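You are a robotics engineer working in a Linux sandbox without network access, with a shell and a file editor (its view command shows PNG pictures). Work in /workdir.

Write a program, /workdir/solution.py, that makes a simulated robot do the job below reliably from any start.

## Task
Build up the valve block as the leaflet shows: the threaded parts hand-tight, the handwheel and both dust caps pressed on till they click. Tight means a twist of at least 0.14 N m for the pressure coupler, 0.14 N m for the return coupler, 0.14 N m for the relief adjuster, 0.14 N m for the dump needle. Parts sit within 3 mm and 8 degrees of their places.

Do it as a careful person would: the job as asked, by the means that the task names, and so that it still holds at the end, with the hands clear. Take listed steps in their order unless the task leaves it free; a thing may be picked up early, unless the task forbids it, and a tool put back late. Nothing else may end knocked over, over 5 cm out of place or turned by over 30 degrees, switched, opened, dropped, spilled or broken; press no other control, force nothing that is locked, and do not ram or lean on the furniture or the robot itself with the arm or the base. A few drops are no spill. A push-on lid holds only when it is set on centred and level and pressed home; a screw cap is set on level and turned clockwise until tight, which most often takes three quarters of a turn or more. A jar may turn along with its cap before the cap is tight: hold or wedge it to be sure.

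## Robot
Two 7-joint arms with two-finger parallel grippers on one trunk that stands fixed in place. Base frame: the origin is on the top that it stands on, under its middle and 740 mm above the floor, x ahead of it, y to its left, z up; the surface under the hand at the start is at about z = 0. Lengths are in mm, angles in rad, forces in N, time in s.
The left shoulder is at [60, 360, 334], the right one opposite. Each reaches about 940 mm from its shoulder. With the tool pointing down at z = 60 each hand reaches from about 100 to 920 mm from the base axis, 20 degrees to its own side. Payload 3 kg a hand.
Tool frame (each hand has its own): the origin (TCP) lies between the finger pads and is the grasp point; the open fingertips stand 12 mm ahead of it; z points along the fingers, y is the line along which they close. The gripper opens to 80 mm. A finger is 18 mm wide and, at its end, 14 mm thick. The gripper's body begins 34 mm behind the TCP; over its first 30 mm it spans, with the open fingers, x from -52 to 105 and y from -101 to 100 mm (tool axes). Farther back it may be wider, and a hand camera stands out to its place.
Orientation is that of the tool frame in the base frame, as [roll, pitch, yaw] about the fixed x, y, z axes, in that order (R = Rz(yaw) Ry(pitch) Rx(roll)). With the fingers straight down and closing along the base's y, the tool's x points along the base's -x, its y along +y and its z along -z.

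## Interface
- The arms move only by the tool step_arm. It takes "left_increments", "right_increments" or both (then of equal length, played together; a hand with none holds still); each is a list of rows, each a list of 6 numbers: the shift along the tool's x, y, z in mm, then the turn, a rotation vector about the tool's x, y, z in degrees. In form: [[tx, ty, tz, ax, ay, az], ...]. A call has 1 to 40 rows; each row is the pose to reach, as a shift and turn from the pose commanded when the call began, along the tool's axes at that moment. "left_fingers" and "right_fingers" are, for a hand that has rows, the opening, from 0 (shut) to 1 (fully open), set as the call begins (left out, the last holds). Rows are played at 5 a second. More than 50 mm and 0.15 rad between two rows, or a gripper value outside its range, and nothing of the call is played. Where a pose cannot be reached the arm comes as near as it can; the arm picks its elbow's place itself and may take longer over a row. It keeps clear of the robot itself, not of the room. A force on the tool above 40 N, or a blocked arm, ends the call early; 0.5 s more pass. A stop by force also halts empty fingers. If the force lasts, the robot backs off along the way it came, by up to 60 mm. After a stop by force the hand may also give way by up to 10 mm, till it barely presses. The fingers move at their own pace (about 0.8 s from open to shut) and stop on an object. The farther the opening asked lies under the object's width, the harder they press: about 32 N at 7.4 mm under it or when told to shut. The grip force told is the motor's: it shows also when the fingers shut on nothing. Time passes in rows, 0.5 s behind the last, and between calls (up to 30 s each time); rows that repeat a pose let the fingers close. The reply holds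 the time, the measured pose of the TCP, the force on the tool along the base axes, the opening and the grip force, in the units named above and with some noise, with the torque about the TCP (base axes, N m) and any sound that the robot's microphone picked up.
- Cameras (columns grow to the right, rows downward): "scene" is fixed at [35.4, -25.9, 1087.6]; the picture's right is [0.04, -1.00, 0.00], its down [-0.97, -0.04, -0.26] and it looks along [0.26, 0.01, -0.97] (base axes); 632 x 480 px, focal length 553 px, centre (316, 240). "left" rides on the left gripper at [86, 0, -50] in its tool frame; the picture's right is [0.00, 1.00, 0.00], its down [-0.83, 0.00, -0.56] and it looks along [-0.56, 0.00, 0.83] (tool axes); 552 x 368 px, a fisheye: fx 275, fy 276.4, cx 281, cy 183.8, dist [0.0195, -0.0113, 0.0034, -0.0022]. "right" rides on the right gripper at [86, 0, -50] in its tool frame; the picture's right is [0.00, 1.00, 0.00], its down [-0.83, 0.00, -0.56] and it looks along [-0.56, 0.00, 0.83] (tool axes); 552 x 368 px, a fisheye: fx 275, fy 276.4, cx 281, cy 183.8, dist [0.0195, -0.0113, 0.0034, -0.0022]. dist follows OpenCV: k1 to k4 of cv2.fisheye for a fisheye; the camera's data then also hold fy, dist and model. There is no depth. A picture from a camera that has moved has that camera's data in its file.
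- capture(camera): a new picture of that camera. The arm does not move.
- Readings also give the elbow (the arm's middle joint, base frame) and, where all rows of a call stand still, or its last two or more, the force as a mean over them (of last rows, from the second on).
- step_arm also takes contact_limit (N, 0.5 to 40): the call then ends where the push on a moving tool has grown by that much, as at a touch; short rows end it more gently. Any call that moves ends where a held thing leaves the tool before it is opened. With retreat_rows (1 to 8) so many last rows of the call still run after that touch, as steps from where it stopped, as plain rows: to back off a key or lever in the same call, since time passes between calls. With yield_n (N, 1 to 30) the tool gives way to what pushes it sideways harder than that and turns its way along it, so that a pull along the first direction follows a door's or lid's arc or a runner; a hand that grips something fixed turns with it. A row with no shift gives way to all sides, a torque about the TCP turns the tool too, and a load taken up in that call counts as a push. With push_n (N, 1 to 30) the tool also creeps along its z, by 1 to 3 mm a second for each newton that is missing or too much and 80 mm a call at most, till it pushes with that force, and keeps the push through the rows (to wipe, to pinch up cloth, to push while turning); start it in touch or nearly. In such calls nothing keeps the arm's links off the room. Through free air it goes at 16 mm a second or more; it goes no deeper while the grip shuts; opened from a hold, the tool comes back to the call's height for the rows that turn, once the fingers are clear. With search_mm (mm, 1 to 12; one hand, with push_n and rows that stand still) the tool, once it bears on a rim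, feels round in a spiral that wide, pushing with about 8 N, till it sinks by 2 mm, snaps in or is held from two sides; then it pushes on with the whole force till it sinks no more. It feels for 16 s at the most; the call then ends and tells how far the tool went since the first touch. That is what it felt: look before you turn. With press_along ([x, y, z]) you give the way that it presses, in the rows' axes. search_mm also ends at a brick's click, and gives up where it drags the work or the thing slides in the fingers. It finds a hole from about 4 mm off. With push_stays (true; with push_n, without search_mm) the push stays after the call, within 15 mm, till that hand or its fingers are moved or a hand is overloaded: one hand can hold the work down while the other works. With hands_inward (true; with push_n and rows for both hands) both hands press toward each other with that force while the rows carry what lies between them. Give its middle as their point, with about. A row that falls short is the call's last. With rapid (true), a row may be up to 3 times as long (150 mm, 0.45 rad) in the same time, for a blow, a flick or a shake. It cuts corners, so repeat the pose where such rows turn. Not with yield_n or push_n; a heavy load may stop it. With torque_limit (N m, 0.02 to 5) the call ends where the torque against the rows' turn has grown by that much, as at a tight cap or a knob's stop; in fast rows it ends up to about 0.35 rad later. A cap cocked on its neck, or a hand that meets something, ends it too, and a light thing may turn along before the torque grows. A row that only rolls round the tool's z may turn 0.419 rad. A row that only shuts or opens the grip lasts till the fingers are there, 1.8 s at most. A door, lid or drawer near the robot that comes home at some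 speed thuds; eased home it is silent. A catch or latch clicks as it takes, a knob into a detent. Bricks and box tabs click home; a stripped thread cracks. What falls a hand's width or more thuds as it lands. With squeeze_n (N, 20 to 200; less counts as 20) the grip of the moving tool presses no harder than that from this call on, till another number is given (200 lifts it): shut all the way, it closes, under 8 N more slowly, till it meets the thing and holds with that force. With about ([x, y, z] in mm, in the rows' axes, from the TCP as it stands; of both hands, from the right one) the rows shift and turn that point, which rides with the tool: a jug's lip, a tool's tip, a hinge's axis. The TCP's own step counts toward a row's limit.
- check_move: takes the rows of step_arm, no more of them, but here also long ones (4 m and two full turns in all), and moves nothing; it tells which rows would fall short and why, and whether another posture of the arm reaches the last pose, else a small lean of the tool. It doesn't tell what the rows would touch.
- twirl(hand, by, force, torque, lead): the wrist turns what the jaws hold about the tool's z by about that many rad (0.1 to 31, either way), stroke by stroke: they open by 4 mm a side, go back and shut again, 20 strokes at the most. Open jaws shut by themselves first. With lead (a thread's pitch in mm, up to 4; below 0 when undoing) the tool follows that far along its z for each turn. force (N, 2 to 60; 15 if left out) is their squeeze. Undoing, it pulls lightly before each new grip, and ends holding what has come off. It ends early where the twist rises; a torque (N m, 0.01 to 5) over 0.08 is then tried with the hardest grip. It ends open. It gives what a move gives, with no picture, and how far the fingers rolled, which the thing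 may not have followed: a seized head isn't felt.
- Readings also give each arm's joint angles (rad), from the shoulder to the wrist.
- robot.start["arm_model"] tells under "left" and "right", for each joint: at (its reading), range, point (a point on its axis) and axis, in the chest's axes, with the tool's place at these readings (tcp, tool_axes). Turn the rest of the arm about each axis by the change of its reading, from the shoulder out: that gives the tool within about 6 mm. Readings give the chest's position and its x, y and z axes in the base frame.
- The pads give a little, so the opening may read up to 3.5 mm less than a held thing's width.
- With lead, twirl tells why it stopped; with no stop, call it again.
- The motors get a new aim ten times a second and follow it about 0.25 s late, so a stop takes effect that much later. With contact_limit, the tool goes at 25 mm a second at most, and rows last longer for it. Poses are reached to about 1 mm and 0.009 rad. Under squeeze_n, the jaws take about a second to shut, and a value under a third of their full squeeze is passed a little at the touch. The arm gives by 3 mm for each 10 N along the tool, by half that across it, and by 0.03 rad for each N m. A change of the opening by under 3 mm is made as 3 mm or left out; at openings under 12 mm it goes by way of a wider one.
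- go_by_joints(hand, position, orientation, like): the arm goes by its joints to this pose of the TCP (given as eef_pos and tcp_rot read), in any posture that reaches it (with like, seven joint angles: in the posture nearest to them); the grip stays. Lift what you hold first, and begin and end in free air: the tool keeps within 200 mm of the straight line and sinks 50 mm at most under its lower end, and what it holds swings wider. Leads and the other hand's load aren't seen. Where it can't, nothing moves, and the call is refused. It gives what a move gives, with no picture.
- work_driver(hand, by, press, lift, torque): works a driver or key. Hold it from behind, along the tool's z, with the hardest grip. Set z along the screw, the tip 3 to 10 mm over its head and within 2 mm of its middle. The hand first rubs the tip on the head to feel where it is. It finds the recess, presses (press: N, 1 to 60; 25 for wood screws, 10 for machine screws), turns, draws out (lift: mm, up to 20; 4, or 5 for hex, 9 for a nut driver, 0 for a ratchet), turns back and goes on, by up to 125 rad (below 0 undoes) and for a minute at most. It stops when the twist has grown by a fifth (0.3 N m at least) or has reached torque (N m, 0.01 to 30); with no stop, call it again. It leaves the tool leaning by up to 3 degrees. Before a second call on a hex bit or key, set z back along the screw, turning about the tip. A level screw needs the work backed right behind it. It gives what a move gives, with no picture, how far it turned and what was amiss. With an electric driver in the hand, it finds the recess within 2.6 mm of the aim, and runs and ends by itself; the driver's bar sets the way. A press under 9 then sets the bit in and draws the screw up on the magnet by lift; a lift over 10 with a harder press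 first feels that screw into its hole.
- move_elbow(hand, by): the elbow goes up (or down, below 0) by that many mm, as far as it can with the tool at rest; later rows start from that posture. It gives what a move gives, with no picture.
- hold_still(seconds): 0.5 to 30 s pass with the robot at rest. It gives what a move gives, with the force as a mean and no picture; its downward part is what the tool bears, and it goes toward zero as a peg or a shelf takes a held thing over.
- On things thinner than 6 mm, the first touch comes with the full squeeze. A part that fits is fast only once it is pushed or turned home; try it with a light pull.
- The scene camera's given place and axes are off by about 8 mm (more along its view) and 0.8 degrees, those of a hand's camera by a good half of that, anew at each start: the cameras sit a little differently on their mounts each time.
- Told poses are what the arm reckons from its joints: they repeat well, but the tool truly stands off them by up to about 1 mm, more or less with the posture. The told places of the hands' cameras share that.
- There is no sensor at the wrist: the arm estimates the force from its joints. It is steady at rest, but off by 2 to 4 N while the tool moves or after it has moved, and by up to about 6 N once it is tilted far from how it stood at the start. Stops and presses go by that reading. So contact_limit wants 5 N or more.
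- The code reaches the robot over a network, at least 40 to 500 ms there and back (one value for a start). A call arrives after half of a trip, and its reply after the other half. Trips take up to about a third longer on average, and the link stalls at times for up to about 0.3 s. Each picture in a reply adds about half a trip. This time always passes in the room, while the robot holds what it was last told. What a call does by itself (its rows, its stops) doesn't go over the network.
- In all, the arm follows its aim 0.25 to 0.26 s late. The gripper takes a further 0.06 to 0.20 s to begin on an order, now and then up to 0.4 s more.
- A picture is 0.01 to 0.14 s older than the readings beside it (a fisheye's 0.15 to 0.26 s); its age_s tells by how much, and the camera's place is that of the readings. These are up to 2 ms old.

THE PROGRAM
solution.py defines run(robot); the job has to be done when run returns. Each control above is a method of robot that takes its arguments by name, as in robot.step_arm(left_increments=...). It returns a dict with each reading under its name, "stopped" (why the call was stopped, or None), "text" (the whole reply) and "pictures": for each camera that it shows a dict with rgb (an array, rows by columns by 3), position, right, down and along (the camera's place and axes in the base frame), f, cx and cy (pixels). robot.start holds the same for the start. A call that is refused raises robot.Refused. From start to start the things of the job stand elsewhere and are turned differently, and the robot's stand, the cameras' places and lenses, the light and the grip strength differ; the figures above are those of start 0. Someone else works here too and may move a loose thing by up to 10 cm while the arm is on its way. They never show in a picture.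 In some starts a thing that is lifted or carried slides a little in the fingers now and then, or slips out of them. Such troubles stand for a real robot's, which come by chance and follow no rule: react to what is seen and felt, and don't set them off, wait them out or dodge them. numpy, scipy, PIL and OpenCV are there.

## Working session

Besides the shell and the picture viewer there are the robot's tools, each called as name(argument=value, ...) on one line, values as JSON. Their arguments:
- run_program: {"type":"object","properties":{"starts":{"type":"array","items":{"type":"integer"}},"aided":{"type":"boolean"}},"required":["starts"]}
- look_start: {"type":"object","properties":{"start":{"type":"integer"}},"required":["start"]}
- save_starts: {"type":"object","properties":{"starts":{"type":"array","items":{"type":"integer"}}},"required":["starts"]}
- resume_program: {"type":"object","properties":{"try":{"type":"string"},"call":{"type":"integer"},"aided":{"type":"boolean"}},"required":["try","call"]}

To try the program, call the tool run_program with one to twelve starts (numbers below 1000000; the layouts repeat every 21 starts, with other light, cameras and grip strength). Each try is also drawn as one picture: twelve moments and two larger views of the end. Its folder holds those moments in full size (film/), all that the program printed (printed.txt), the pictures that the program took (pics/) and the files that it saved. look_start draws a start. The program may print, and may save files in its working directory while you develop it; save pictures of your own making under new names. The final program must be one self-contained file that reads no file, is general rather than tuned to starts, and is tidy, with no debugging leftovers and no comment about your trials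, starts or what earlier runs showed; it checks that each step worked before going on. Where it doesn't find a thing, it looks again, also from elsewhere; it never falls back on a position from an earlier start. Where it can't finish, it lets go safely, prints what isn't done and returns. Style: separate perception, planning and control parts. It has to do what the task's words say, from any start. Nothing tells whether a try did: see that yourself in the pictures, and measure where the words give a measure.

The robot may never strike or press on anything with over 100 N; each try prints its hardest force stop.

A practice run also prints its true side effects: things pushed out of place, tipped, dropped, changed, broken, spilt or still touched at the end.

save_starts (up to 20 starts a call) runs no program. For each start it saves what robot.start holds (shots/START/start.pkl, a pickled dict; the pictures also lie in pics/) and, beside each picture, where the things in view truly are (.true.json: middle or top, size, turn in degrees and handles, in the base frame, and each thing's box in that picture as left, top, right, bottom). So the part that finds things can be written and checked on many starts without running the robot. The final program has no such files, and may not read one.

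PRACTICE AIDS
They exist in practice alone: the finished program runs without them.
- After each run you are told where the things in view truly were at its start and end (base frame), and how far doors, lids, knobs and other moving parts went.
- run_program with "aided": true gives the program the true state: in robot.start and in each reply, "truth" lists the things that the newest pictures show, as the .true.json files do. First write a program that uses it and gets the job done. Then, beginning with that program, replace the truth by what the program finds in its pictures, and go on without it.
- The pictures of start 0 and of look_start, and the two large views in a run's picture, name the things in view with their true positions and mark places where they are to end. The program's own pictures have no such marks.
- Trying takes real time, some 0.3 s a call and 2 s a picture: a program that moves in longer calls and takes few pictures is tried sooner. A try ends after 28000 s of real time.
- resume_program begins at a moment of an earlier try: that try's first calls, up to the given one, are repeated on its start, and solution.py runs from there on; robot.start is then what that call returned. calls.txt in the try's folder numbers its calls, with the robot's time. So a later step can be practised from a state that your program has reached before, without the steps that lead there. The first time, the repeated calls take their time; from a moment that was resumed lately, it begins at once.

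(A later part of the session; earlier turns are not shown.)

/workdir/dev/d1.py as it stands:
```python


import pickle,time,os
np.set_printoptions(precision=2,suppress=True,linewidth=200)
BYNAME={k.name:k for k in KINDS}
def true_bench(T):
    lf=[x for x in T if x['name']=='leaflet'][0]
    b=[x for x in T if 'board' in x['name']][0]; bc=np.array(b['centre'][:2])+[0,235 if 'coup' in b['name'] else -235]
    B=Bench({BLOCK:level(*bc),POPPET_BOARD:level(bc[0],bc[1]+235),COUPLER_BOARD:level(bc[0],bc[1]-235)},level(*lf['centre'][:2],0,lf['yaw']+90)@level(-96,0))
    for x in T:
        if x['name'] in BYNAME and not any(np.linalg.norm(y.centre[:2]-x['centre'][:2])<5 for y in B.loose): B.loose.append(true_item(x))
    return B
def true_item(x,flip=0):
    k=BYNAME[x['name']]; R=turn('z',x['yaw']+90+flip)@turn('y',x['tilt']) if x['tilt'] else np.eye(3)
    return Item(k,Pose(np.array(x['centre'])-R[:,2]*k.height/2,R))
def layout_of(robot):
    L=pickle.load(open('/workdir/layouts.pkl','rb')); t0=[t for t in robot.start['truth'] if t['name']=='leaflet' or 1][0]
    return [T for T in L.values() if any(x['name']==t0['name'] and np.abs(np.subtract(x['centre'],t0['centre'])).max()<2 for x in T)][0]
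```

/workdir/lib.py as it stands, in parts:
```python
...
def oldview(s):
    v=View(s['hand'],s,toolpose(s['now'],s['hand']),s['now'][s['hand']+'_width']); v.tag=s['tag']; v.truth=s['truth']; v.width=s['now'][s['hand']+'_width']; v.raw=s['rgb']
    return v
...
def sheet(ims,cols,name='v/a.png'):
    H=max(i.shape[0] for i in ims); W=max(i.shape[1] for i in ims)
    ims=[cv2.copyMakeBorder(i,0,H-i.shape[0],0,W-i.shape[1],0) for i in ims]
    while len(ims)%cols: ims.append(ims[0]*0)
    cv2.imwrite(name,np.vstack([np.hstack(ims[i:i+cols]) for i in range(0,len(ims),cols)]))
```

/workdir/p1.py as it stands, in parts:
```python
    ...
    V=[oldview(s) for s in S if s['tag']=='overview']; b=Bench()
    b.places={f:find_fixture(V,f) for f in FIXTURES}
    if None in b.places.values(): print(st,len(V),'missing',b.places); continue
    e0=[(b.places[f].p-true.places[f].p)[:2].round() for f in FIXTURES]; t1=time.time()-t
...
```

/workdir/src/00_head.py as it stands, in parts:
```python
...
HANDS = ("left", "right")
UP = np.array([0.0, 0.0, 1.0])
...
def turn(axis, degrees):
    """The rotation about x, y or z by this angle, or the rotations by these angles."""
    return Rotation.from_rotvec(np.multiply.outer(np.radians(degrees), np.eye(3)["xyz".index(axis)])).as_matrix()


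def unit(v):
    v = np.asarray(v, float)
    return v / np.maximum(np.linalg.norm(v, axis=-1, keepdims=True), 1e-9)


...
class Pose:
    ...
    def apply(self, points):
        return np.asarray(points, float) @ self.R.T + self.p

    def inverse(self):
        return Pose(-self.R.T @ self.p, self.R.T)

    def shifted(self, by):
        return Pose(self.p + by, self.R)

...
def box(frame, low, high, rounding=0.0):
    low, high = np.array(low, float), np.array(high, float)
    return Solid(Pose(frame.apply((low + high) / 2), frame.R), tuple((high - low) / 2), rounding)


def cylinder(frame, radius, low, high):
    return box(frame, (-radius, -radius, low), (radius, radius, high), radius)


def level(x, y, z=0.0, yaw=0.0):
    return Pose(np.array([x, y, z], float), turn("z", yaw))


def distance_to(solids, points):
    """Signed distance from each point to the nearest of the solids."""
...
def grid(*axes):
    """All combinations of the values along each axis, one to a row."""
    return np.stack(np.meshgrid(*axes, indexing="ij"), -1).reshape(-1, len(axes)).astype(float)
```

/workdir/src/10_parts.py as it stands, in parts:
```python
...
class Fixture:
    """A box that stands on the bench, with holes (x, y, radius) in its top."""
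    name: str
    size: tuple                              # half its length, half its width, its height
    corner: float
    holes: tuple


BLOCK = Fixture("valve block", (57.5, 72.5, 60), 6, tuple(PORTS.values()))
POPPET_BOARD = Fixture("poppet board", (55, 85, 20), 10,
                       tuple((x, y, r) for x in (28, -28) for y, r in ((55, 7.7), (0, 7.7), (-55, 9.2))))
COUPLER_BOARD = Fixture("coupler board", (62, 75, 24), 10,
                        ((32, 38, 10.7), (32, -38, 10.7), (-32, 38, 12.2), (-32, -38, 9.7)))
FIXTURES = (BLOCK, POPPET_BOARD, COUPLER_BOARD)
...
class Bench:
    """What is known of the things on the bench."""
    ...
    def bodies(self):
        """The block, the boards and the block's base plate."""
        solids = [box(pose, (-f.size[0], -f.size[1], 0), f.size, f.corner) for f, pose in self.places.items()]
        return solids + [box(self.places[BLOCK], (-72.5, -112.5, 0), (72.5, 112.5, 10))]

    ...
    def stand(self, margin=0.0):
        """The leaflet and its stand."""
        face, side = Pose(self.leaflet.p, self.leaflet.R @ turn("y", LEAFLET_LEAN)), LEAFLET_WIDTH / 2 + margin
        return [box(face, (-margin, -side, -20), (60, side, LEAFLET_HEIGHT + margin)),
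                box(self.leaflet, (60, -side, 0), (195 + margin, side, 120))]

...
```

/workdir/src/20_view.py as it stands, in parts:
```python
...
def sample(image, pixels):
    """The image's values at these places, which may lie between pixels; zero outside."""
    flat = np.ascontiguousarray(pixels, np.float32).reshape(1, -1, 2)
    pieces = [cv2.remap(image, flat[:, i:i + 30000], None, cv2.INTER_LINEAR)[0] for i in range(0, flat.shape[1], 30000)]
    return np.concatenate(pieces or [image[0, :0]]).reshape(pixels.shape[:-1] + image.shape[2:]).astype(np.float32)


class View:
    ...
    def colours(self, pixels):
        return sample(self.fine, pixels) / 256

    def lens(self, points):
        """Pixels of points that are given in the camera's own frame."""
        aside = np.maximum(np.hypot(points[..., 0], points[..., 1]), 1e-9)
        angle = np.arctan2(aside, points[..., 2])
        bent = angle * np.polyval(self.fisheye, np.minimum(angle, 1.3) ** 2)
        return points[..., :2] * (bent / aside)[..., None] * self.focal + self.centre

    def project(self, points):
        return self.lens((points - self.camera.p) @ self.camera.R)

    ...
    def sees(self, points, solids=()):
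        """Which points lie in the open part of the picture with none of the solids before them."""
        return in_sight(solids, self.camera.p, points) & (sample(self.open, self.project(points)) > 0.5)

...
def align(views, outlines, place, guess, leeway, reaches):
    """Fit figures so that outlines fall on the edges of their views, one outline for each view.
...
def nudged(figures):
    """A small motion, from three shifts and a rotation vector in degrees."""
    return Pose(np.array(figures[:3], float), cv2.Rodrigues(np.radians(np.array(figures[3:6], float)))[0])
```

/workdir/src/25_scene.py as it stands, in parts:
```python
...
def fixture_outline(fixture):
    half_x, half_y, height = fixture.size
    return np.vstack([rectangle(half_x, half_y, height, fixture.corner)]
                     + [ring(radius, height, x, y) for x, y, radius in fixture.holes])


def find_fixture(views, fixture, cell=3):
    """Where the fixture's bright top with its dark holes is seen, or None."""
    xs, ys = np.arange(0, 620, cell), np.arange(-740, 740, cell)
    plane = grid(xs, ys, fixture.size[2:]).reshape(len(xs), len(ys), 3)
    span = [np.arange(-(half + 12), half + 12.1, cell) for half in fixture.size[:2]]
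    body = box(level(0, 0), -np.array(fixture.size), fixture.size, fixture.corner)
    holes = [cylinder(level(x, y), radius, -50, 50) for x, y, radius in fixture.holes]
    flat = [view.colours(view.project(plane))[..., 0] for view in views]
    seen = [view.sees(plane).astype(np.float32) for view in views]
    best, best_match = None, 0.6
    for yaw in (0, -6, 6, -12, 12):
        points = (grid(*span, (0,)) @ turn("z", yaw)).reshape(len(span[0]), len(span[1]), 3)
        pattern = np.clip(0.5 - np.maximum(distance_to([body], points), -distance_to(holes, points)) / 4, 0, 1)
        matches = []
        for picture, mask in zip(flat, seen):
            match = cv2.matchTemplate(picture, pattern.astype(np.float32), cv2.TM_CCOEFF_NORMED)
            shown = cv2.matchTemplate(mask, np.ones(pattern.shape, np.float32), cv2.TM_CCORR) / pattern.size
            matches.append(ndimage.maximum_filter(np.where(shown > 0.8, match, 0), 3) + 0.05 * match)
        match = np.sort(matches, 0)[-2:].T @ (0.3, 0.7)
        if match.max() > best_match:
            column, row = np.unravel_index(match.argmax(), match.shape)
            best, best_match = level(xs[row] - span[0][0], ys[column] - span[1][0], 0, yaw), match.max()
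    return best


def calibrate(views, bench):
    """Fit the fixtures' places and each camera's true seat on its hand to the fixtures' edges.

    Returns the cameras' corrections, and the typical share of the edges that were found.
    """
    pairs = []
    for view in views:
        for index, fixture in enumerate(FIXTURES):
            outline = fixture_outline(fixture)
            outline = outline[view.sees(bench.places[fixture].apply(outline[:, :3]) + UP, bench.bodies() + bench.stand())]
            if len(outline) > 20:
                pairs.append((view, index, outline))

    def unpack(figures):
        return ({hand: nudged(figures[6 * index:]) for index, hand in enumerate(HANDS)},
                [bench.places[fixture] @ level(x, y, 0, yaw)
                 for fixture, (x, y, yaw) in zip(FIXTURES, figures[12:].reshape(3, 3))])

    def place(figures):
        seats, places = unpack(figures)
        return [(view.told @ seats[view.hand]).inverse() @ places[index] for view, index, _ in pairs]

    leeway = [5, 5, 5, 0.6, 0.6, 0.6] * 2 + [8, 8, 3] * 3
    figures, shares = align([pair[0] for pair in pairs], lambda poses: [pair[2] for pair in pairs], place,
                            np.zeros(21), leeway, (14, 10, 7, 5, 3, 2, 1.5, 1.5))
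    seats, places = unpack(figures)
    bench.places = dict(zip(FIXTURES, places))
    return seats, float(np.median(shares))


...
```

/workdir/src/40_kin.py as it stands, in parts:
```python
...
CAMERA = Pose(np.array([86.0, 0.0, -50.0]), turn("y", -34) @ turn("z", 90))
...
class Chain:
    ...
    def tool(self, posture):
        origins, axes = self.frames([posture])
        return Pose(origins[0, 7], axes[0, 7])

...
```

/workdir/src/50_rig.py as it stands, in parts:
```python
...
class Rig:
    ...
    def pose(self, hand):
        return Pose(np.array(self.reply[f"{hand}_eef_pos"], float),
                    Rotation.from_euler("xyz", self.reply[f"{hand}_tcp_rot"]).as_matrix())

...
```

```bash
cd /workdir && python - <<'E'
s=open('src/25_scene.py').read()
a=s.index('def find_fixture('); b=s.index('def calibrate')
s=s[:a]+'''def fixture_matches(views, fixture, yaw, xs, ys):
    """For each place of a grid, how well a bright top with the fixture's dark holes is seen there."""
    cell = xs[1] - xs[0]
    span = [cell * np.arange(-((half + 12) // cell), (half + 12) // cell + 1) for half in fixture.size[:2]]
    points = (grid(*span, (0,)) @ turn("z", yaw)).reshape(len(span[0]), len(span[1]), 3)
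    body = box(level(0, 0), -np.array(fixture.size), fixture.size, fixture.corner)
    holes = [cylinder(level(x, y), radius, -50, 50) for x, y, radius in fixture.holes]
    pattern = np.clip(0.5 - np.maximum(distance_to([body], points), -distance_to(holes, points)) / 4, 0, 1)
    xs, ys = (np.arange(along[0] + more[0], along[-1] + more[-1] + 1, cell) for along, more in zip((xs, ys), span))
    plane, matches = grid(xs, ys, fixture.size[2:]).reshape(len(xs), len(ys), 3), []
    for view in views:
        pixels = view.project(plane)
        match = cv2.matchTemplate(view.colours(pixels)[..., 0], pattern.astype(np.float32), cv2.TM_CCOEFF_NORMED)
        shown = cv2.matchTemplate(sample(view.open, pixels), np.ones(pattern.shape, np.float32), cv2.TM_CCORR)
        matches.append(ndimage.maximum_filter(match * (shown > 0.8 * pattern.size), 3) + 0.05 * match)
    return np.sort(matches, 0)[-2:].transpose(1, 2, 0) @ (0.3, 0.7)


def find_fixtures(views, cell=3):
    """Where the block stands with a board to each side of it, or None."""
    xs, ys = np.arange(120, 480, cell), np.arange(-420, 420, cell)
    best, best_match = None, 0.55
    for yaw in (0, -5, 5):
        homes = [level(0, 0, 0, yaw) @ level(0, fixture.aside) for fixture in FIXTURES]
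        matches = [fixture_matches(views, f, yaw, xs + home.p[0], ys + home.p[1]) for f, home in zip(FIXTURES, homes)]
        together = (matches[0] + sum(ndimage.maximum_filter(match, 15) for match in matches[1:])) / 3
        if together.max() > best_match:
            best, best_match = {}, together.max()
            spots = grid(xs, ys, (0,))
            near = np.abs(spots - spots[together.argmax()]).max(1) < 8 * cell
            for fixture, home, match in zip(FIXTURES, homes, matches):
                best[fixture] = home.shifted(spots[(match.ravel() * near).argmax()])
    return best


'''+s[b:]
open('src/25_scene.py','w').write(s)
s=open('src/10_parts.py').read()
s=s.replace('''    corner: float
    holes: tuple
''','''    corner: float
    aside: float                             # how far to the left of the block its place is
    holes: tuple
''').replace('(57.5, 72.5, 60), 6, ','(57.5, 72.5, 60), 6, 0, ').replace('(55, 85, 20), 10,','(55, 85, 20), 10, 235,').replace('(62, 75, 24), 10,','(62, 75, 24), 10, -235,')
open('src/10_parts.py','w').write(s)
s=open('p1.py').read()
s=s.replace('{f:find_fixture(V,f) for f in FIXTURES}','find_fixtures(V)').replace('None in b.places.values()','not b.places')
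open('p1.py','w').write(s)
E
sed -i 's/level(-96,0)/level(-94.3,0)/' dev/d1.py; OMP_NUM_THREADS=1 python p1.py
```

```text
1 18 [-2. -3. -2. -9.  1. -3.] leaf [ 1.6 -5.6  0.2] [ 0.3 -0.   0.2] cal [-0.5  0.3 -0.  -0.5  0.2 -0.  -0.3  0.3 -0. ] 0.96 t 0.3 1.3 2.0
10 17 [4. 0. 4. 3. 4. 3.] leaf [2.4 1.  0.8] [-0.2  0.2  0.4] cal [ 0.1  0.4  0.  -0.6  0.5  0.   0.4  0.3  0. ] 0.96 t 0.3 1.2 2.0
21 18 [-2.  2. -2.  5. -2. -1.] leaf [-2.4  1.3  1.2] [ 0.2 -0.7  0.2] cal [-0.4  0.3 -0.  -0.2  0.3 -0.  -0.3  0.   0. ] 0.93 t 0.3 1.2 1.8
25 18 [-5. -4.  1.  2.  1. -7.] leaf [ 1.4 -5.6  1.8] [-0.2 -1.3  0.4] cal [ 0.2 -0.3 -0.1  0.3 -0.4 -0.1 -0.  -0.6 -0. ] 0.96 t 0.3 1.0 1.7
29 17 [-5. -5.  4. -2. -5. -8.] leaf [ 3.  -0.9 -0.3] [-0.1 -0.2  0. ] cal [ 0.5 -0.7  0.   0.4 -1.   0.   0.4 -0.6  0.1] 0.96 t 0.2 0.9 1.6
30 16 [ 6. -1.  3. -1.  6.  2.] leaf [ 7.4 -3.2  2.2] [ 0.7 -1.1  0.6] cal [-0.2  0.1 -0.1  0.   0.  -0.1  0.  -0.5 -0. ] 0.99 t 0.3 1.0 1.5
32 17 [-2.  1. -2. -2.  1. -2.] leaf [-3.  -0.4 -0. ] [ 1.2 -0.7  0.2] cal [-0.2 -0.1  0.  -0.3  0.1  0.   0.1 -0.2  0.1] 0.98 t 0.2 1.0 1.6
33 17 [-5. -2. -5. -2. -2.  1.] leaf [ 0.6 -0.4 -0.4] [ 0.4  0.3 -0.4] cal [-1.2  0.8 -0.1 -0.9  0.6 -0.1 -1.1  0.7 -0. ] 0.98 t 0.3 1.0 1.6
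34 16 [-3.  2.  3.  5. -3.  2.] leaf [ 1.8  0.9 -0.5] [-0.4 -0.3  0. ] cal [-0.1  0.7 -0.   0.2  0.6 -0.  -0.1  0.5 -0. ] 0.97 t 0.2 0.9 1.6
35 18 [ 7.  8. -5.  2.  1. -4.] leaf [-1.6 -1.6  1. ] [0.5 0.9 0.3] cal [ 0.1  0.9  0.1 -0.2  0.9  0.1  0.5  0.3 -0. ] 0.84 t 0.3 1.0 1.7
36 17 [-5. -3. -2. -6. -2. -3.] leaf [  2.3 -10.9   0.7] [ 0.  -1.9  0.2] cal [ 0.3 -0.4  0.1  0.1 -0.4  0.  -0.1 -0.9 -0. ] 0.85 t 0.3 1.0 1.6
38 18 [-5.  2.  7. -1. -2. -1.] leaf [2.3 7.5 0.5] [0.8 1.3 0.2] cal [-0.1  0.3 -0.   0.2 -0.2 -0.1  0.1  0.5 -0. ] 0.92 t 0.3 1.0 1.7
40 17 [ 1.  0. -2.  3.  1. -3.] leaf [ 1.1 -2.8  2.2] [ 0.1  0.8 -0.3] cal [ 0.1  1.  -0.   0.2  1.  -0.   0.1  0.9 -0. ] 0.98 t 0.2 1.0 1.6
41 18 [7. 3. 1. 3. 7. 3.] leaf [ 1.6  4.6 -1.1] [-0.1  1.1 -0.2] cal [ 0.7  0.6 -0.   0.4  0.6  0.1  1.1  0.2 -0. ] 0.93 t 0.3 1.0 1.7
```

```bash
cd /workdir && cat >> lib.py <<'E'
def edges(s,step=1.5):
    pts=[]
    if s.rounding==s.half[0]:
        a=np.radians(np.arange(0,360,10))
        for z in (-1,1): pts.append(s.pose.apply(np.c_[np.cos(a)*s.half[0],np.sin(a)*s.half[0],0*a+z*s.half[2]]))
    else:
        for ax in range(3):
            for u,v in grid((-1,1),(-1,1)):
                q=np.zeros((int(2*s.half[ax]/step)+2,3)); q[:,ax]=np.linspace(-1,1,len(q)); q[:,(ax+1)%3]=u; q[:,(ax+2)%3]=v; pts.append(s.pose.apply(q*s.half))
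    return np.vstack(pts)
def load(d,tags=None):
    seats,places,lf=pickle.load(open('/workdir/cal.pkl','rb'))[d]; S=pickle.load(open(d+'/shots.pkl','rb')); V=[]
    for s in S:
        if tags is None or s['tag'].split()[0] in tags:
            v=oldview(s); v.camera=v.told@Pose(*seats[v.hand]); V.append(v)
    return V,Bench({f:Pose(*places[f.name]) for f in FIXTURES},Pose(*lf))
def crop(v,P,half,size,items=(),up=UP):
    """perspective crop about P, half mm wide, with `up` upward"""
    z=unit(P-v.camera.p); x=unit(np.cross(z,up)); y=np.cross(z,x); g=np.linspace(-half,half,size)
    pts=P+g[None,:,None]*x+g[:,None,None]*y; px=v.project(pts).astype(np.float32)
    im=cv2.remap(np.ascontiguousarray(v.raw[...,::-1]),px,None,cv2.INTER_CUBIC); D=np.linalg.norm(P-v.camera.p)
    for q,col in items:
        d=q-v.camera.p; u=np.c_[d@x,d@y]/(d@z)[:,None]*D
        for a in (u+half)/(2*half)*(size-1):
            if np.abs(a).max()<5000: cv2.circle(im,(int(round(a[0])),int(round(a[1]))),0,col,-1)
    return im
E
cat > t17.py <<'E'
from t7 import *
V,B=load('runs/014_start1'); P=np.array([285,54,22.]); blk=B.places[BLOCK]
sc=[np.linalg.norm(P-v.camera.p)+ (500 if not v.sees(P[None]+[0,5,10],B.bodies())[0] else 0)+ (60 if v.hand=='left' else 0) for v in V]
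H=[box(blk,(-11,72,10),(11,94,30)),cylinder(blk@level(0,83),6.5,30,35)]
ims=[crop(V[i],P,35,500,[(edges(s),(255,0,255)) for s in H]) for i in np.argsort(sc)[:4]]
P=blk.apply((0,-83,22))
sc=[np.linalg.norm(P-v.camera.p)+ (500 if not v.sees(P[None]+[0,-5,10],B.bodies())[0] else 0)+ 200*abs(unit(P-v.camera.p)[2]) for v in V]
H=[box(blk,(-11,-94,10),(11,-72,30)),cylinder(blk@level(0,-83),6.5,30,35)]
ims+=[crop(V[i],P,35,500,[(edges(s),(255,0,255)) for s in H]) for i in np.argsort(sc)[:2]]
sheet([cv2.convertScaleAbs(i,alpha=1.6) for i in ims],3)
E
OMP_NUM_THREADS=1 python t17.py
```

```text
(no output)
```

View /workdir/v/a.png

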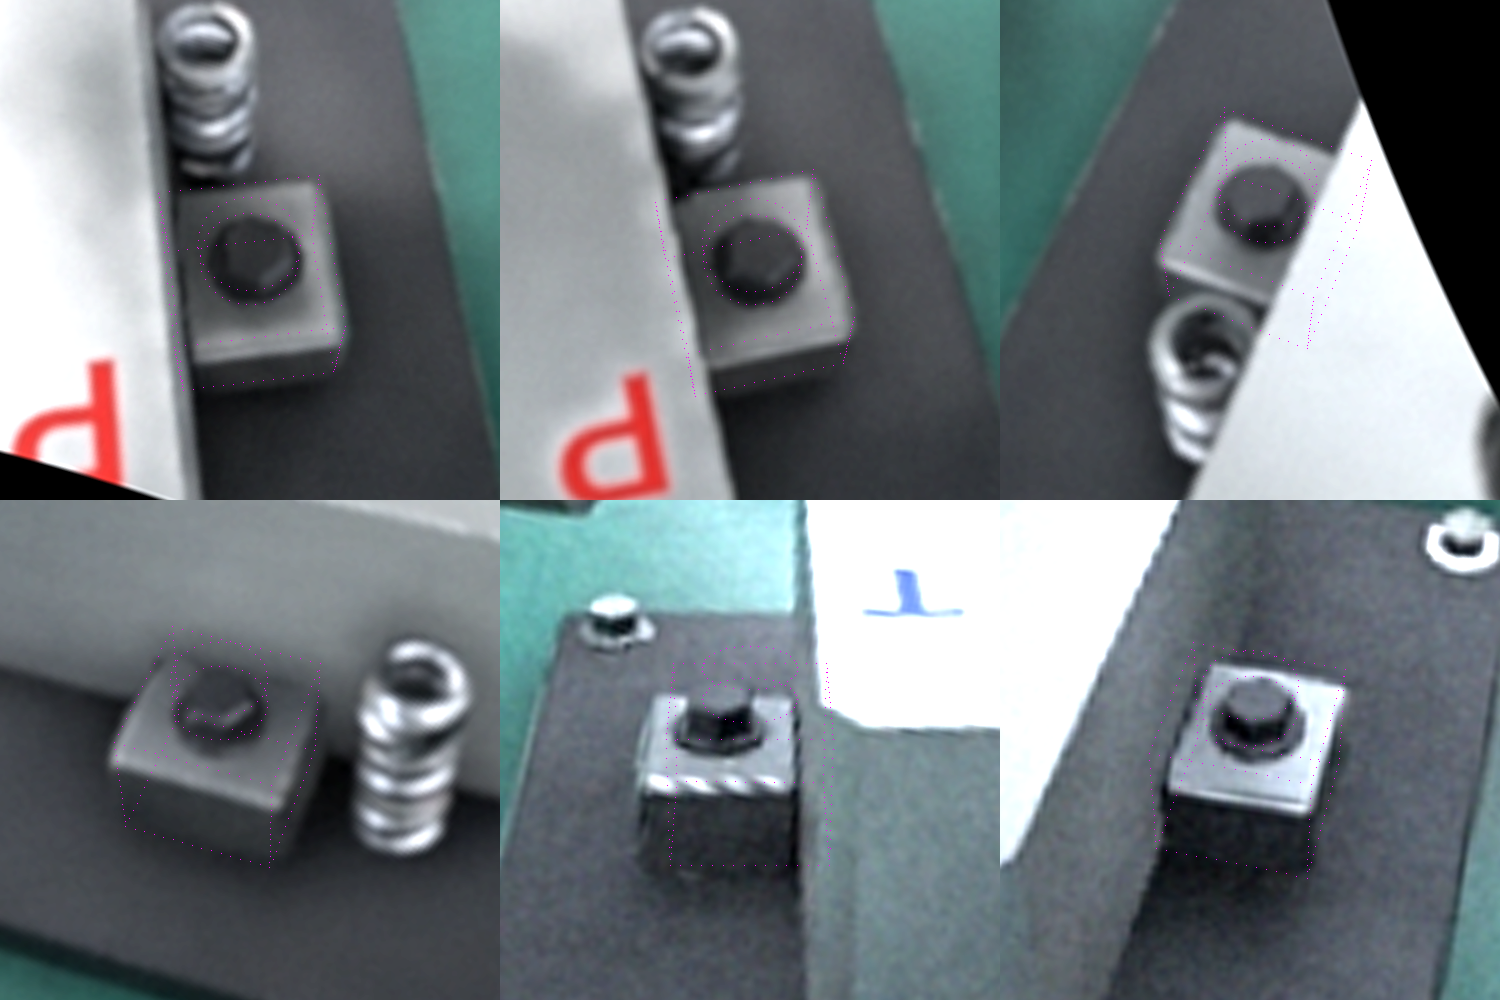

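```bash
cd /workdir && cat > t18.py <<'E'
from t7 import *
for d in ('runs/014_start1','runs/015_start35','runs/015_start30'):
  V,B=load(d); out=[]
  for i,v in enumerate(V):
    o=np.vstack([np.c_[B.places[f].apply(fixture_outline(f)[:,:3]),fixture_outline(f)[:,3:]@B.places[f].R.T] for f in FIXTURES])
    o=o[v.sees(o[:,:3]+UP,B.bodies()+B.stand())]
    if len(o)<60: continue
    f,sh=align([v],lambda p:[o],lambda f:[nudged(f).inverse()@v.camera.inverse()],np.zeros(6),[3,3,3,.5,.5,.5],(8,5,3,2,1.5))
    px=v.project(o[:,:3]); p2=v.lens((nudged(f).inverse()@v.camera.inverse()).apply(o[:,:3])); e=np.linalg.norm(p2-px,axis=1).mean()
    out.append(f"{i}{v.hand[0]}{v.tag[:2]}:{e:.1f}"+('' if sh[0]>.6 else '?'))
  print(d,' '.join(out))
V,B=load('runs/014_start1');blk=B.places[BLOCK]
P=blk.apply((0,-83,22))
sc=[np.linalg.norm(P-v.camera.p)+ (500 if not v.sees(P[None]+[0,-5,10],B.bodies())[0] else 0)+ 200*abs(unit(P-v.camera.p)[2]) for v in V]
print(np.argsort(sc)[:2]); v=V[np.argmin(sc)]
sheet([crop(v,P,80,900,[(edges(s,0.5),(255,0,255)) for s in B.bodies()])],1)
E
OMP_NUM_THREADS=1 python t18.py
```

```text
runs/014_start1 0lov:0.5 1lov:0.4 2rov:0.2 3rov:0.2 4lca:2.5 5lca:5.7 6lca:0.6 7lca:0.4 8lca:0.7 9lca:0.7 10lca:5.8 11rca:0.3 12rca:0.4 13rca:0.4 14rca:0.2 15rca:0.5 16rca:0.2 17rca:0.6 19rsu:0.2 22rsu:0.1 24rsu:0.4 25rsu:0.3 26rsu:0.4 27rsu:0.5 29lsu:0.5 30lsu:0.7 31lsu:0.4 33lsu:1.8 34lsu:1.8 37lcl:2.5 38lcl:3.5 40lcl:1.1 41rcl:0.3 42rlo:0.4 43rcl:0.4 44rcl:0.3 45rlo:0.3 47rcl:0.3 48rlo:0.8 49rcl:0.4 50rcl:0.3 51rcl:0.5 52rcl:0.6 53rlo:0.3 54rcl:0.4 55rcl:0.3 56rlo:0.7 57rcl:0.6 58rcl:0.3 59llo:2.3 60lcl:3.0 61lcl:5.5 62llo:3.7 63lcl:3.5 65lcl:4.9 66lcl:3.0 67llo:8.1 72rcl:0.4
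runs/015_start35 0lov:0.3 1lov:0.4 2rov:0.2 3rov:0.4 4lca:1.0 5lca:1.6 6lca:0.3 7lca:1.9 8lca:1.0 9lca:2.7 10lca:1.7 11rca:0.7 12rca:0.9 13rca:0.5 14rca:1.0 15rca:1.1 16rca:0.2 17rca:0.4 18rsu:0.3 19rsu:0.4 20rsu:2.7? 21rsu:0.2 22rsu:0.5 23rsu:0.6 24rsu:0.5 25rsu:0.4 26rsu:0.7 27rsu:0.7 28rsu:0.2 29rsu:0.7 30rsu:1.3 31rcl:1.4 32rcl:0.9 35lcl:1.0 36llo:1.3 37rcl:0.5 41lcl:1.0 42llo:1.3 43lcl:2.8 44lcl:2.7 45llo:7.5 46lcl:3.7 47lcl:0.6 48llo:1.8 49lcl:2.2 50lcl:3.4 51llo:2.0 52lcl:4.0 53llo:4.4 54rcl:0.6 55rlo:1.3 56rcl:0.5 57rcl:0.5 58rlo:0.7 59rcl:0.3 60rcl:0.2
runs/015_start30 0lov:1.1 1lov:0.5 2rov:0.2 3rov:0.1 4lca:2.7 5lca:3.1 6lca:1.4 7lca:0.7 8lca:0.9 9rca:0.3 10rca:0.2 11rca:0.4 12rca:0.1 13rca:0.4 14rca:0.4 15rca:0.4 16rsu:0.3 17rsu:0.4 18rsu:0.4 19rsu:0.3 20rsu:0.4 21rsu:0.3 22rsu:0.2 23rsu:0.3 24rsu:0.3 25rsu:0.1 31lsu:1.7 32lsu:1.7 33lsu:1.5 34lsu:1.3 36lcl:1.2 38rcl:1.1 39rcl:0.7 40rlo:0.4 41rcl:0.5 42rcl:0.4 44lcl:2.7 45lcl:2.9 46llo:3.8 47rcl:0.6 48rcl:0.4 50rcl:0.5 51rcl:1.1 52llo:2.2 53rcl:0.3 56rcl:0.2 58rlo:0.6 59rcl:0.5 62rcl:0.3 63rcl:0.4 64rlo:0.6 65rcl:0.9 66rcl:0.5
[60  7]
```

View /workdir/v/a.png

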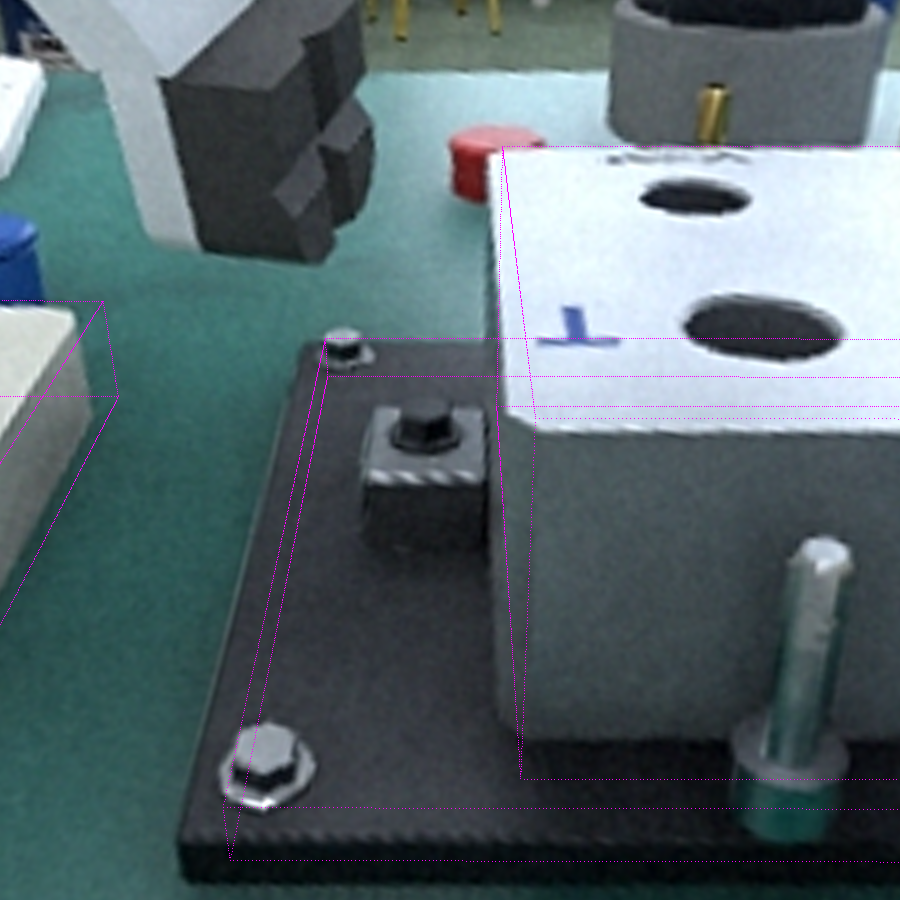

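```bash
cd /workdir && cat > t19.py <<'E'
from t7 import *
for d in ('runs/014_start1','runs/015_start35','runs/015_start30'):
  V,B=load(d); S=pickle.load(open(d+'/shots.pkl','rb'))
  for h in HANDS:
    s=[s for s in S if s['hand']==h][0]; v=[v for v in V if v.hand==h][0]; print(d,h,{k:np.round(s[k],4) for k in ('f','fy','cx','cy','dist','age_s')},s['rgb'].shape,(v.told.inverse()@v.camera).p,Rotation.from_matrix((v.told.inverse()@v.camera).R).as_rotvec(degrees=True))
  for i,v in enumerate(V):
    if v.hand!='left' or v.tag!='calib': continue
    o=np.vstack([np.c_[B.places[f].apply(fixture_outline(f)[:,:3]),fixture_outline(f)[:,3:]@B.places[f].R.T] for f in FIXTURES])
    o=o[v.sees(o[:,:3]+UP,B.bodies()+B.stand())]
    if len(o)<60: continue
    f,sh=align([v],lambda p:[o],lambda f:[nudged(f).inverse()@v.told.inverse()],np.zeros(6),[6,6,6,1,1,1],(14,10,8,5,3,2,1.5))
    print('  ',i,f,sh,len(o),v.told.p.round(),v.tool.inverse().apply(v.told.p).round(1))
E
OMP_NUM_THREADS=1 python t19.py
```

```text
runs/014_start1 left {'f': np.float64(275.0), 'fy': np.float64(276.4), 'cx': np.float64(281.0), 'cy': np.float64(183.8), 'dist': array([ 0.02, -0.01,  0.  , -0.  ]), 'age_s': np.float64(0.228)} (368, 552, 3) [ 1.13 -3.57  5.78] [-0.28  0.11  0.35]
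runs/014_start1 right {'f': np.float64(275.0), 'fy': np.float64(276.4), 'cx': np.float64(281.0), 'cy': np.float64(183.8), 'dist': array([ 0.02, -0.01,  0.  , -0.  ]), 'age_s': np.float64(0.25)} (368, 552, 3) [  3.43   4.49 -10.71] [0.13 0.33 0.02]
   4 [-0.86 -2.94  6.23  0.08  0.15  0.31] [0.99] 283 [278. 229. 196.] [ 85.   -0.5 -51.4]
   5 [-2.94 -0.51  5.24  0.31  0.41  0.5 ] [0.99] 200 [ 385. -182.  143.] [ 85.2   0.9 -50.7]
   6 [ 0.27 -2.58  5.46  0.    0.27  0.34] [0.97] 489 [188.  10. 185.] [ 85.3  -1.2 -50.6]
   7 [ 1.06 -2.76  5.8  -0.05  0.2   0.32] [1.] 489 [ 153. -148.  180.] [ 85.5  -1.1 -50.9]
   8 [ 1.25 -2.18  5.96  0.12  0.2   0.41] [0.99] 344 [207. 144. 193.] [ 85.9  -1.5 -50.9]
   9 [ 1.36 -2.19  6.19  0.27  0.04  0.34] [1.] 209 [ 246. -305.  205.] [ 85.9  -1.1 -50.8]
   10 [-1.78  0.    8.26  0.06  0.32  0.32] [0.92] 298 [363.  70. 150.] [ 87.2   1.1 -51.2]
runs/015_start35 left {'f': np.float64(275.0), 'fy': np.float64(276.4), 'cx': np.float64(281.0), 'cy': np.float64(183.8), 'dist': array([ 0.02, -0.01,  0.  , -0.  ]), 'age_s': np.float64(0.226)} (368, 552, 3) [ 4.85  3.95 -8.39] [0.02 0.01 0.35]
runs/015_start35 right {'f': np.float64(275.0), 'fy': np.float64(276.4), 'cx': np.float64(281.0), 'cy': np.float64(183.8), 'dist': array([ 0.02, -0.01,  0.  , -0.  ]), 'age_s': np.float64(0.195)} (368, 552, 3) [-1.15 -1.58 -3.44] [-0.47 -0.26  0.65]
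   4 [ 4.57  4.35 -9.08  0.14  0.3   0.51] [0.97] 263 [322. -29. 242.] [ 87.4  -1.3 -50.4]
   5 [ 5.47  5.25 -9.25  0.35  0.22  0.75] [0.98] 200 [ 384. -230.  142.] [ 87.2  -1.5 -51.2]
   6 [ 4.11  4.44 -9.06  0.12  0.29  0.46] [1.] 215 [327. 249. 198.] [ 87.6  -1.5 -50.5]
   7 [ 3.67  4.39 -8.98  0.11 -0.09  0.47] [0.98] 369 [206.  97. 193.] [ 87.2   1.5 -50.9]
   8 [ 3.77  4.38 -8.3   0.03  0.03  0.46] [0.97] 539 [186. -37. 186.] [ 87.6   1.  -51.1]
   9 [ 2.07  4.77 -9.07  0.19  0.09  0.49] [0.93] 400 [ 225. -285.  203.] [ 86.5   1.6 -50.9]
   10 [ 4.38  3.77 -9.2   0.34  0.19  0.43] [0.98] 389 [348. 102. 199.] [ 85.4  -1.6 -51.2]
runs/015_start30 left {'f': np.float64(275.0), 'fy': np.float64(276.4), 'cx': np.float64(281.0), 'cy': np.float64(183.8), 'dist': array([ 0.02, -0.01,  0.  , -0.  ]), 'age_s': np.float64(0.213)} (368, 552, 3) [ 0.14 -1.11 -3.71] [0.08 0.06 0.28]
runs/015_start30 right {'f': np.float64(275.0), 'fy': np.float64(276.4), 'cx': np.float64(281.0), 'cy': np.float64(183.8), 'dist': array([ 0.02, -0.01,  0.  , -0.  ]), 'age_s': np.float64(0.259)} (368, 552, 3) [ 0.98 -2.99 -7.08] [0.09 0.03 0.03]
   4 [-1.07  1.33 -2.37  0.12  0.21  0.33] [0.99] 218 [277.  99. 198.] [ 88.    0.1 -50.4]
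   5 [-1.61 -0.94 -3.47  0.16 -0.18  0.37] [0.99] 361 [157. -53. 193.] [ 85.6   1.5 -51. ]
   6 [ 0.49  1.12 -2.82  0.48  0.11  0.31] [0.99] 379 [299. -48. 199.] [ 87.1  -1.5 -50.6]
   7 [ 0.71 -0.47 -3.18  0.37  0.    0.23] [0.96] 306 [ 313. -126.  150.] [ 85.6  -1.5 -50.9]
   8 [ 1.04 -1.24 -4.04  0.22 -0.16  0.09] [0.97] 414 [ 341. -295.  191.] [ 84.8  -1.1 -50.8]
```

```bash
cd /workdir && cat > t19.py <<'E'
from t7 import *
for d in ('runs/014_start1','runs/015_start35','runs/015_start30'):
  V,B=load(d)
  for h in HANDS:
    W=[v for v in V if v.hand==h]
    D=np.array([v.told.p-(v.tool@CAMERA).p for v in W]); Rr=np.array([Rotation.from_matrix((v.tool@CAMERA).R.T@v.told.R).as_rotvec(degrees=True) for v in W])
    print(d,h,'base offset',D.mean(0),D.std(0),'rot',Rr.mean(0),Rr.std(0))
    pairs=[]
    for v in W:
        o=np.vstack([np.c_[B.places[f].apply(fixture_outline(f)[:,:3]),fixture_outline(f)[:,3:]@B.places[f].R.T] for f in FIXTURES])
        o=o[v.sees(o[:,:3]+UP,B.bodies()+B.stand())]
        if len(o)>60: pairs.append((v,o))
    for name,base in (('told',lambda v:v.told),('tool',lambda v:v.tool@CAMERA)):
      for lee in (0.001,4):
        pl=lambda f:[(base(v).shifted(f[6:9])@nudged(f)).inverse() for v,o in pairs]
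        f,sh=align([p[0] for p in pairs],lambda p:[p[1] for p in pairs],pl,np.zeros(9),[6,6,6,1,1,1]+[lee]*3,(14,10,8,5,3,2,1.5))
        print('   ',name,f,np.mean(sh).round(2),np.min(sh).round(2))
E
OMP_NUM_THREADS=1 python t19.py
```

```text
runs/014_start1 left base offset [ 0.56 -1.36  0.84] [0.21 0.24 0.16] rot [-0.22 -0.01  0.01] [0.04 0.03 0.04]
    told [ 0.65 -3.58  5.89 -0.3   0.15  0.39 -0.    0.    0.  ] 0.59 0.09
    told [-1.03 -1.62  6.48 -0.13  0.33  0.32 -1.62  1.35 -0.37] 0.93 0.57
    tool [-0.81 -1.93  5.79 -0.37  0.26  0.37 -0.    0.    0.  ] 0.75 0.4
    tool [-0.89 -1.43  6.1  -0.31  0.3   0.33 -1.01  0.05  0.09] 0.95 0.73
runs/014_start1 right base offset [-0.41  0.3   1.25] [0.18 0.13 0.14] rot [-0.21 -0.   -0.  ] [0.04 0.04 0.04]
    told [  3.56   4.58 -10.69   0.17   0.31  -0.01   0.    -0.    -0.  ] 0.91 0.64
    told [  3.56   4.88 -11.14   0.18   0.31  -0.02   0.1   -0.11  -0.55] 0.91 0.63
    tool [  3.53   5.06 -11.8   -0.06   0.31  -0.05  -0.     0.     0.  ] 0.89 0.59
    tool [  3.59   4.86 -11.42  -0.05   0.29  -0.03  -0.18   0.32   0.43] 0.91 0.62
runs/015_start35 left base offset [-1.12  1.43  0.95] [0.24 0.17 0.12] rot [-0.2   0.   -0.02] [0.04 0.05 0.04]
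    told [ 3.96  3.84 -8.72  0.03  0.07  0.42  0.   -0.    0.  ] 0.57 0.1
    told [ 4.07  3.26 -9.18  0.01  0.02  0.47  1.21 -0.92 -0.12] 0.93 0.66
    tool [  3.95   3.57 -10.03  -0.17   0.06   0.48  -0.     0.    -0.  ] 0.85 0.66
    tool [ 3.9   3.43 -9.85 -0.18  0.05  0.48 -0.05  0.64  0.31] 0.93 0.66
runs/015_start35 right base offset [ 0.63 -0.25  1.42] [0.22 0.2  0.15] rot [-0.23  0.01 -0.  ] [0.05 0.05 0.04]
    told [-0.72 -1.67 -3.46 -0.49 -0.33  0.65 -0.    0.   -0.  ] 0.88 0.51
    told [-0.85 -1.19 -4.07 -0.44 -0.32  0.65 -0.48  0.27 -0.75] 0.93 0.6
    tool [-0.76 -1.1  -4.88 -0.69 -0.34  0.64 -0.    0.    0.  ] 0.92 0.61
    tool [-0.86 -1.12 -4.75 -0.68 -0.33  0.64 -0.04  0.26  0.07] 0.93 0.61
runs/015_start30 left base offset [0.4  1.54 0.92] [0.2  0.15 0.17] rot [-0.22 -0.    0.01] [0.06 0.07 0.05]
    told [ 0.5  -1.08 -3.76  0.05 -0.14  0.31 -0.   -0.   -0.  ] 0.63 0.39
    told [-0.67 -0.79 -3.41  0.05  0.    0.22 -0.2  -1.75 -0.37] 0.94 0.75
    tool [-0.6  -0.64 -3.84 -0.19 -0.    0.28 -0.   -0.    0.  ] 0.92 0.72
    tool [-0.61 -0.91 -3.48 -0.2  -0.    0.25 -0.15 -0.1   0.39] 0.95 0.79
runs/015_start30 right base offset [ 0.23 -0.57  1.27] [0.17 0.16 0.16] rot [-0.21 -0.    0.  ] [0.07 0.05 0.05]
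    told [ 0.93 -2.92 -7.22  0.14  0.03  0.01  0.    0.   -0.  ] 0.96 0.8
    told [ 0.9  -2.73 -7.55  0.15  0.04 -0.   -0.03  0.21 -0.38] 0.97 0.73
    tool [ 0.7  -2.44 -8.48 -0.08  0.06 -0.02 -0.   -0.    0.  ] 0.95 0.69
    tool [ 0.74 -2.6  -8.05 -0.07  0.06 -0.   -0.17 -0.24  0.44] 0.97 0.77
```

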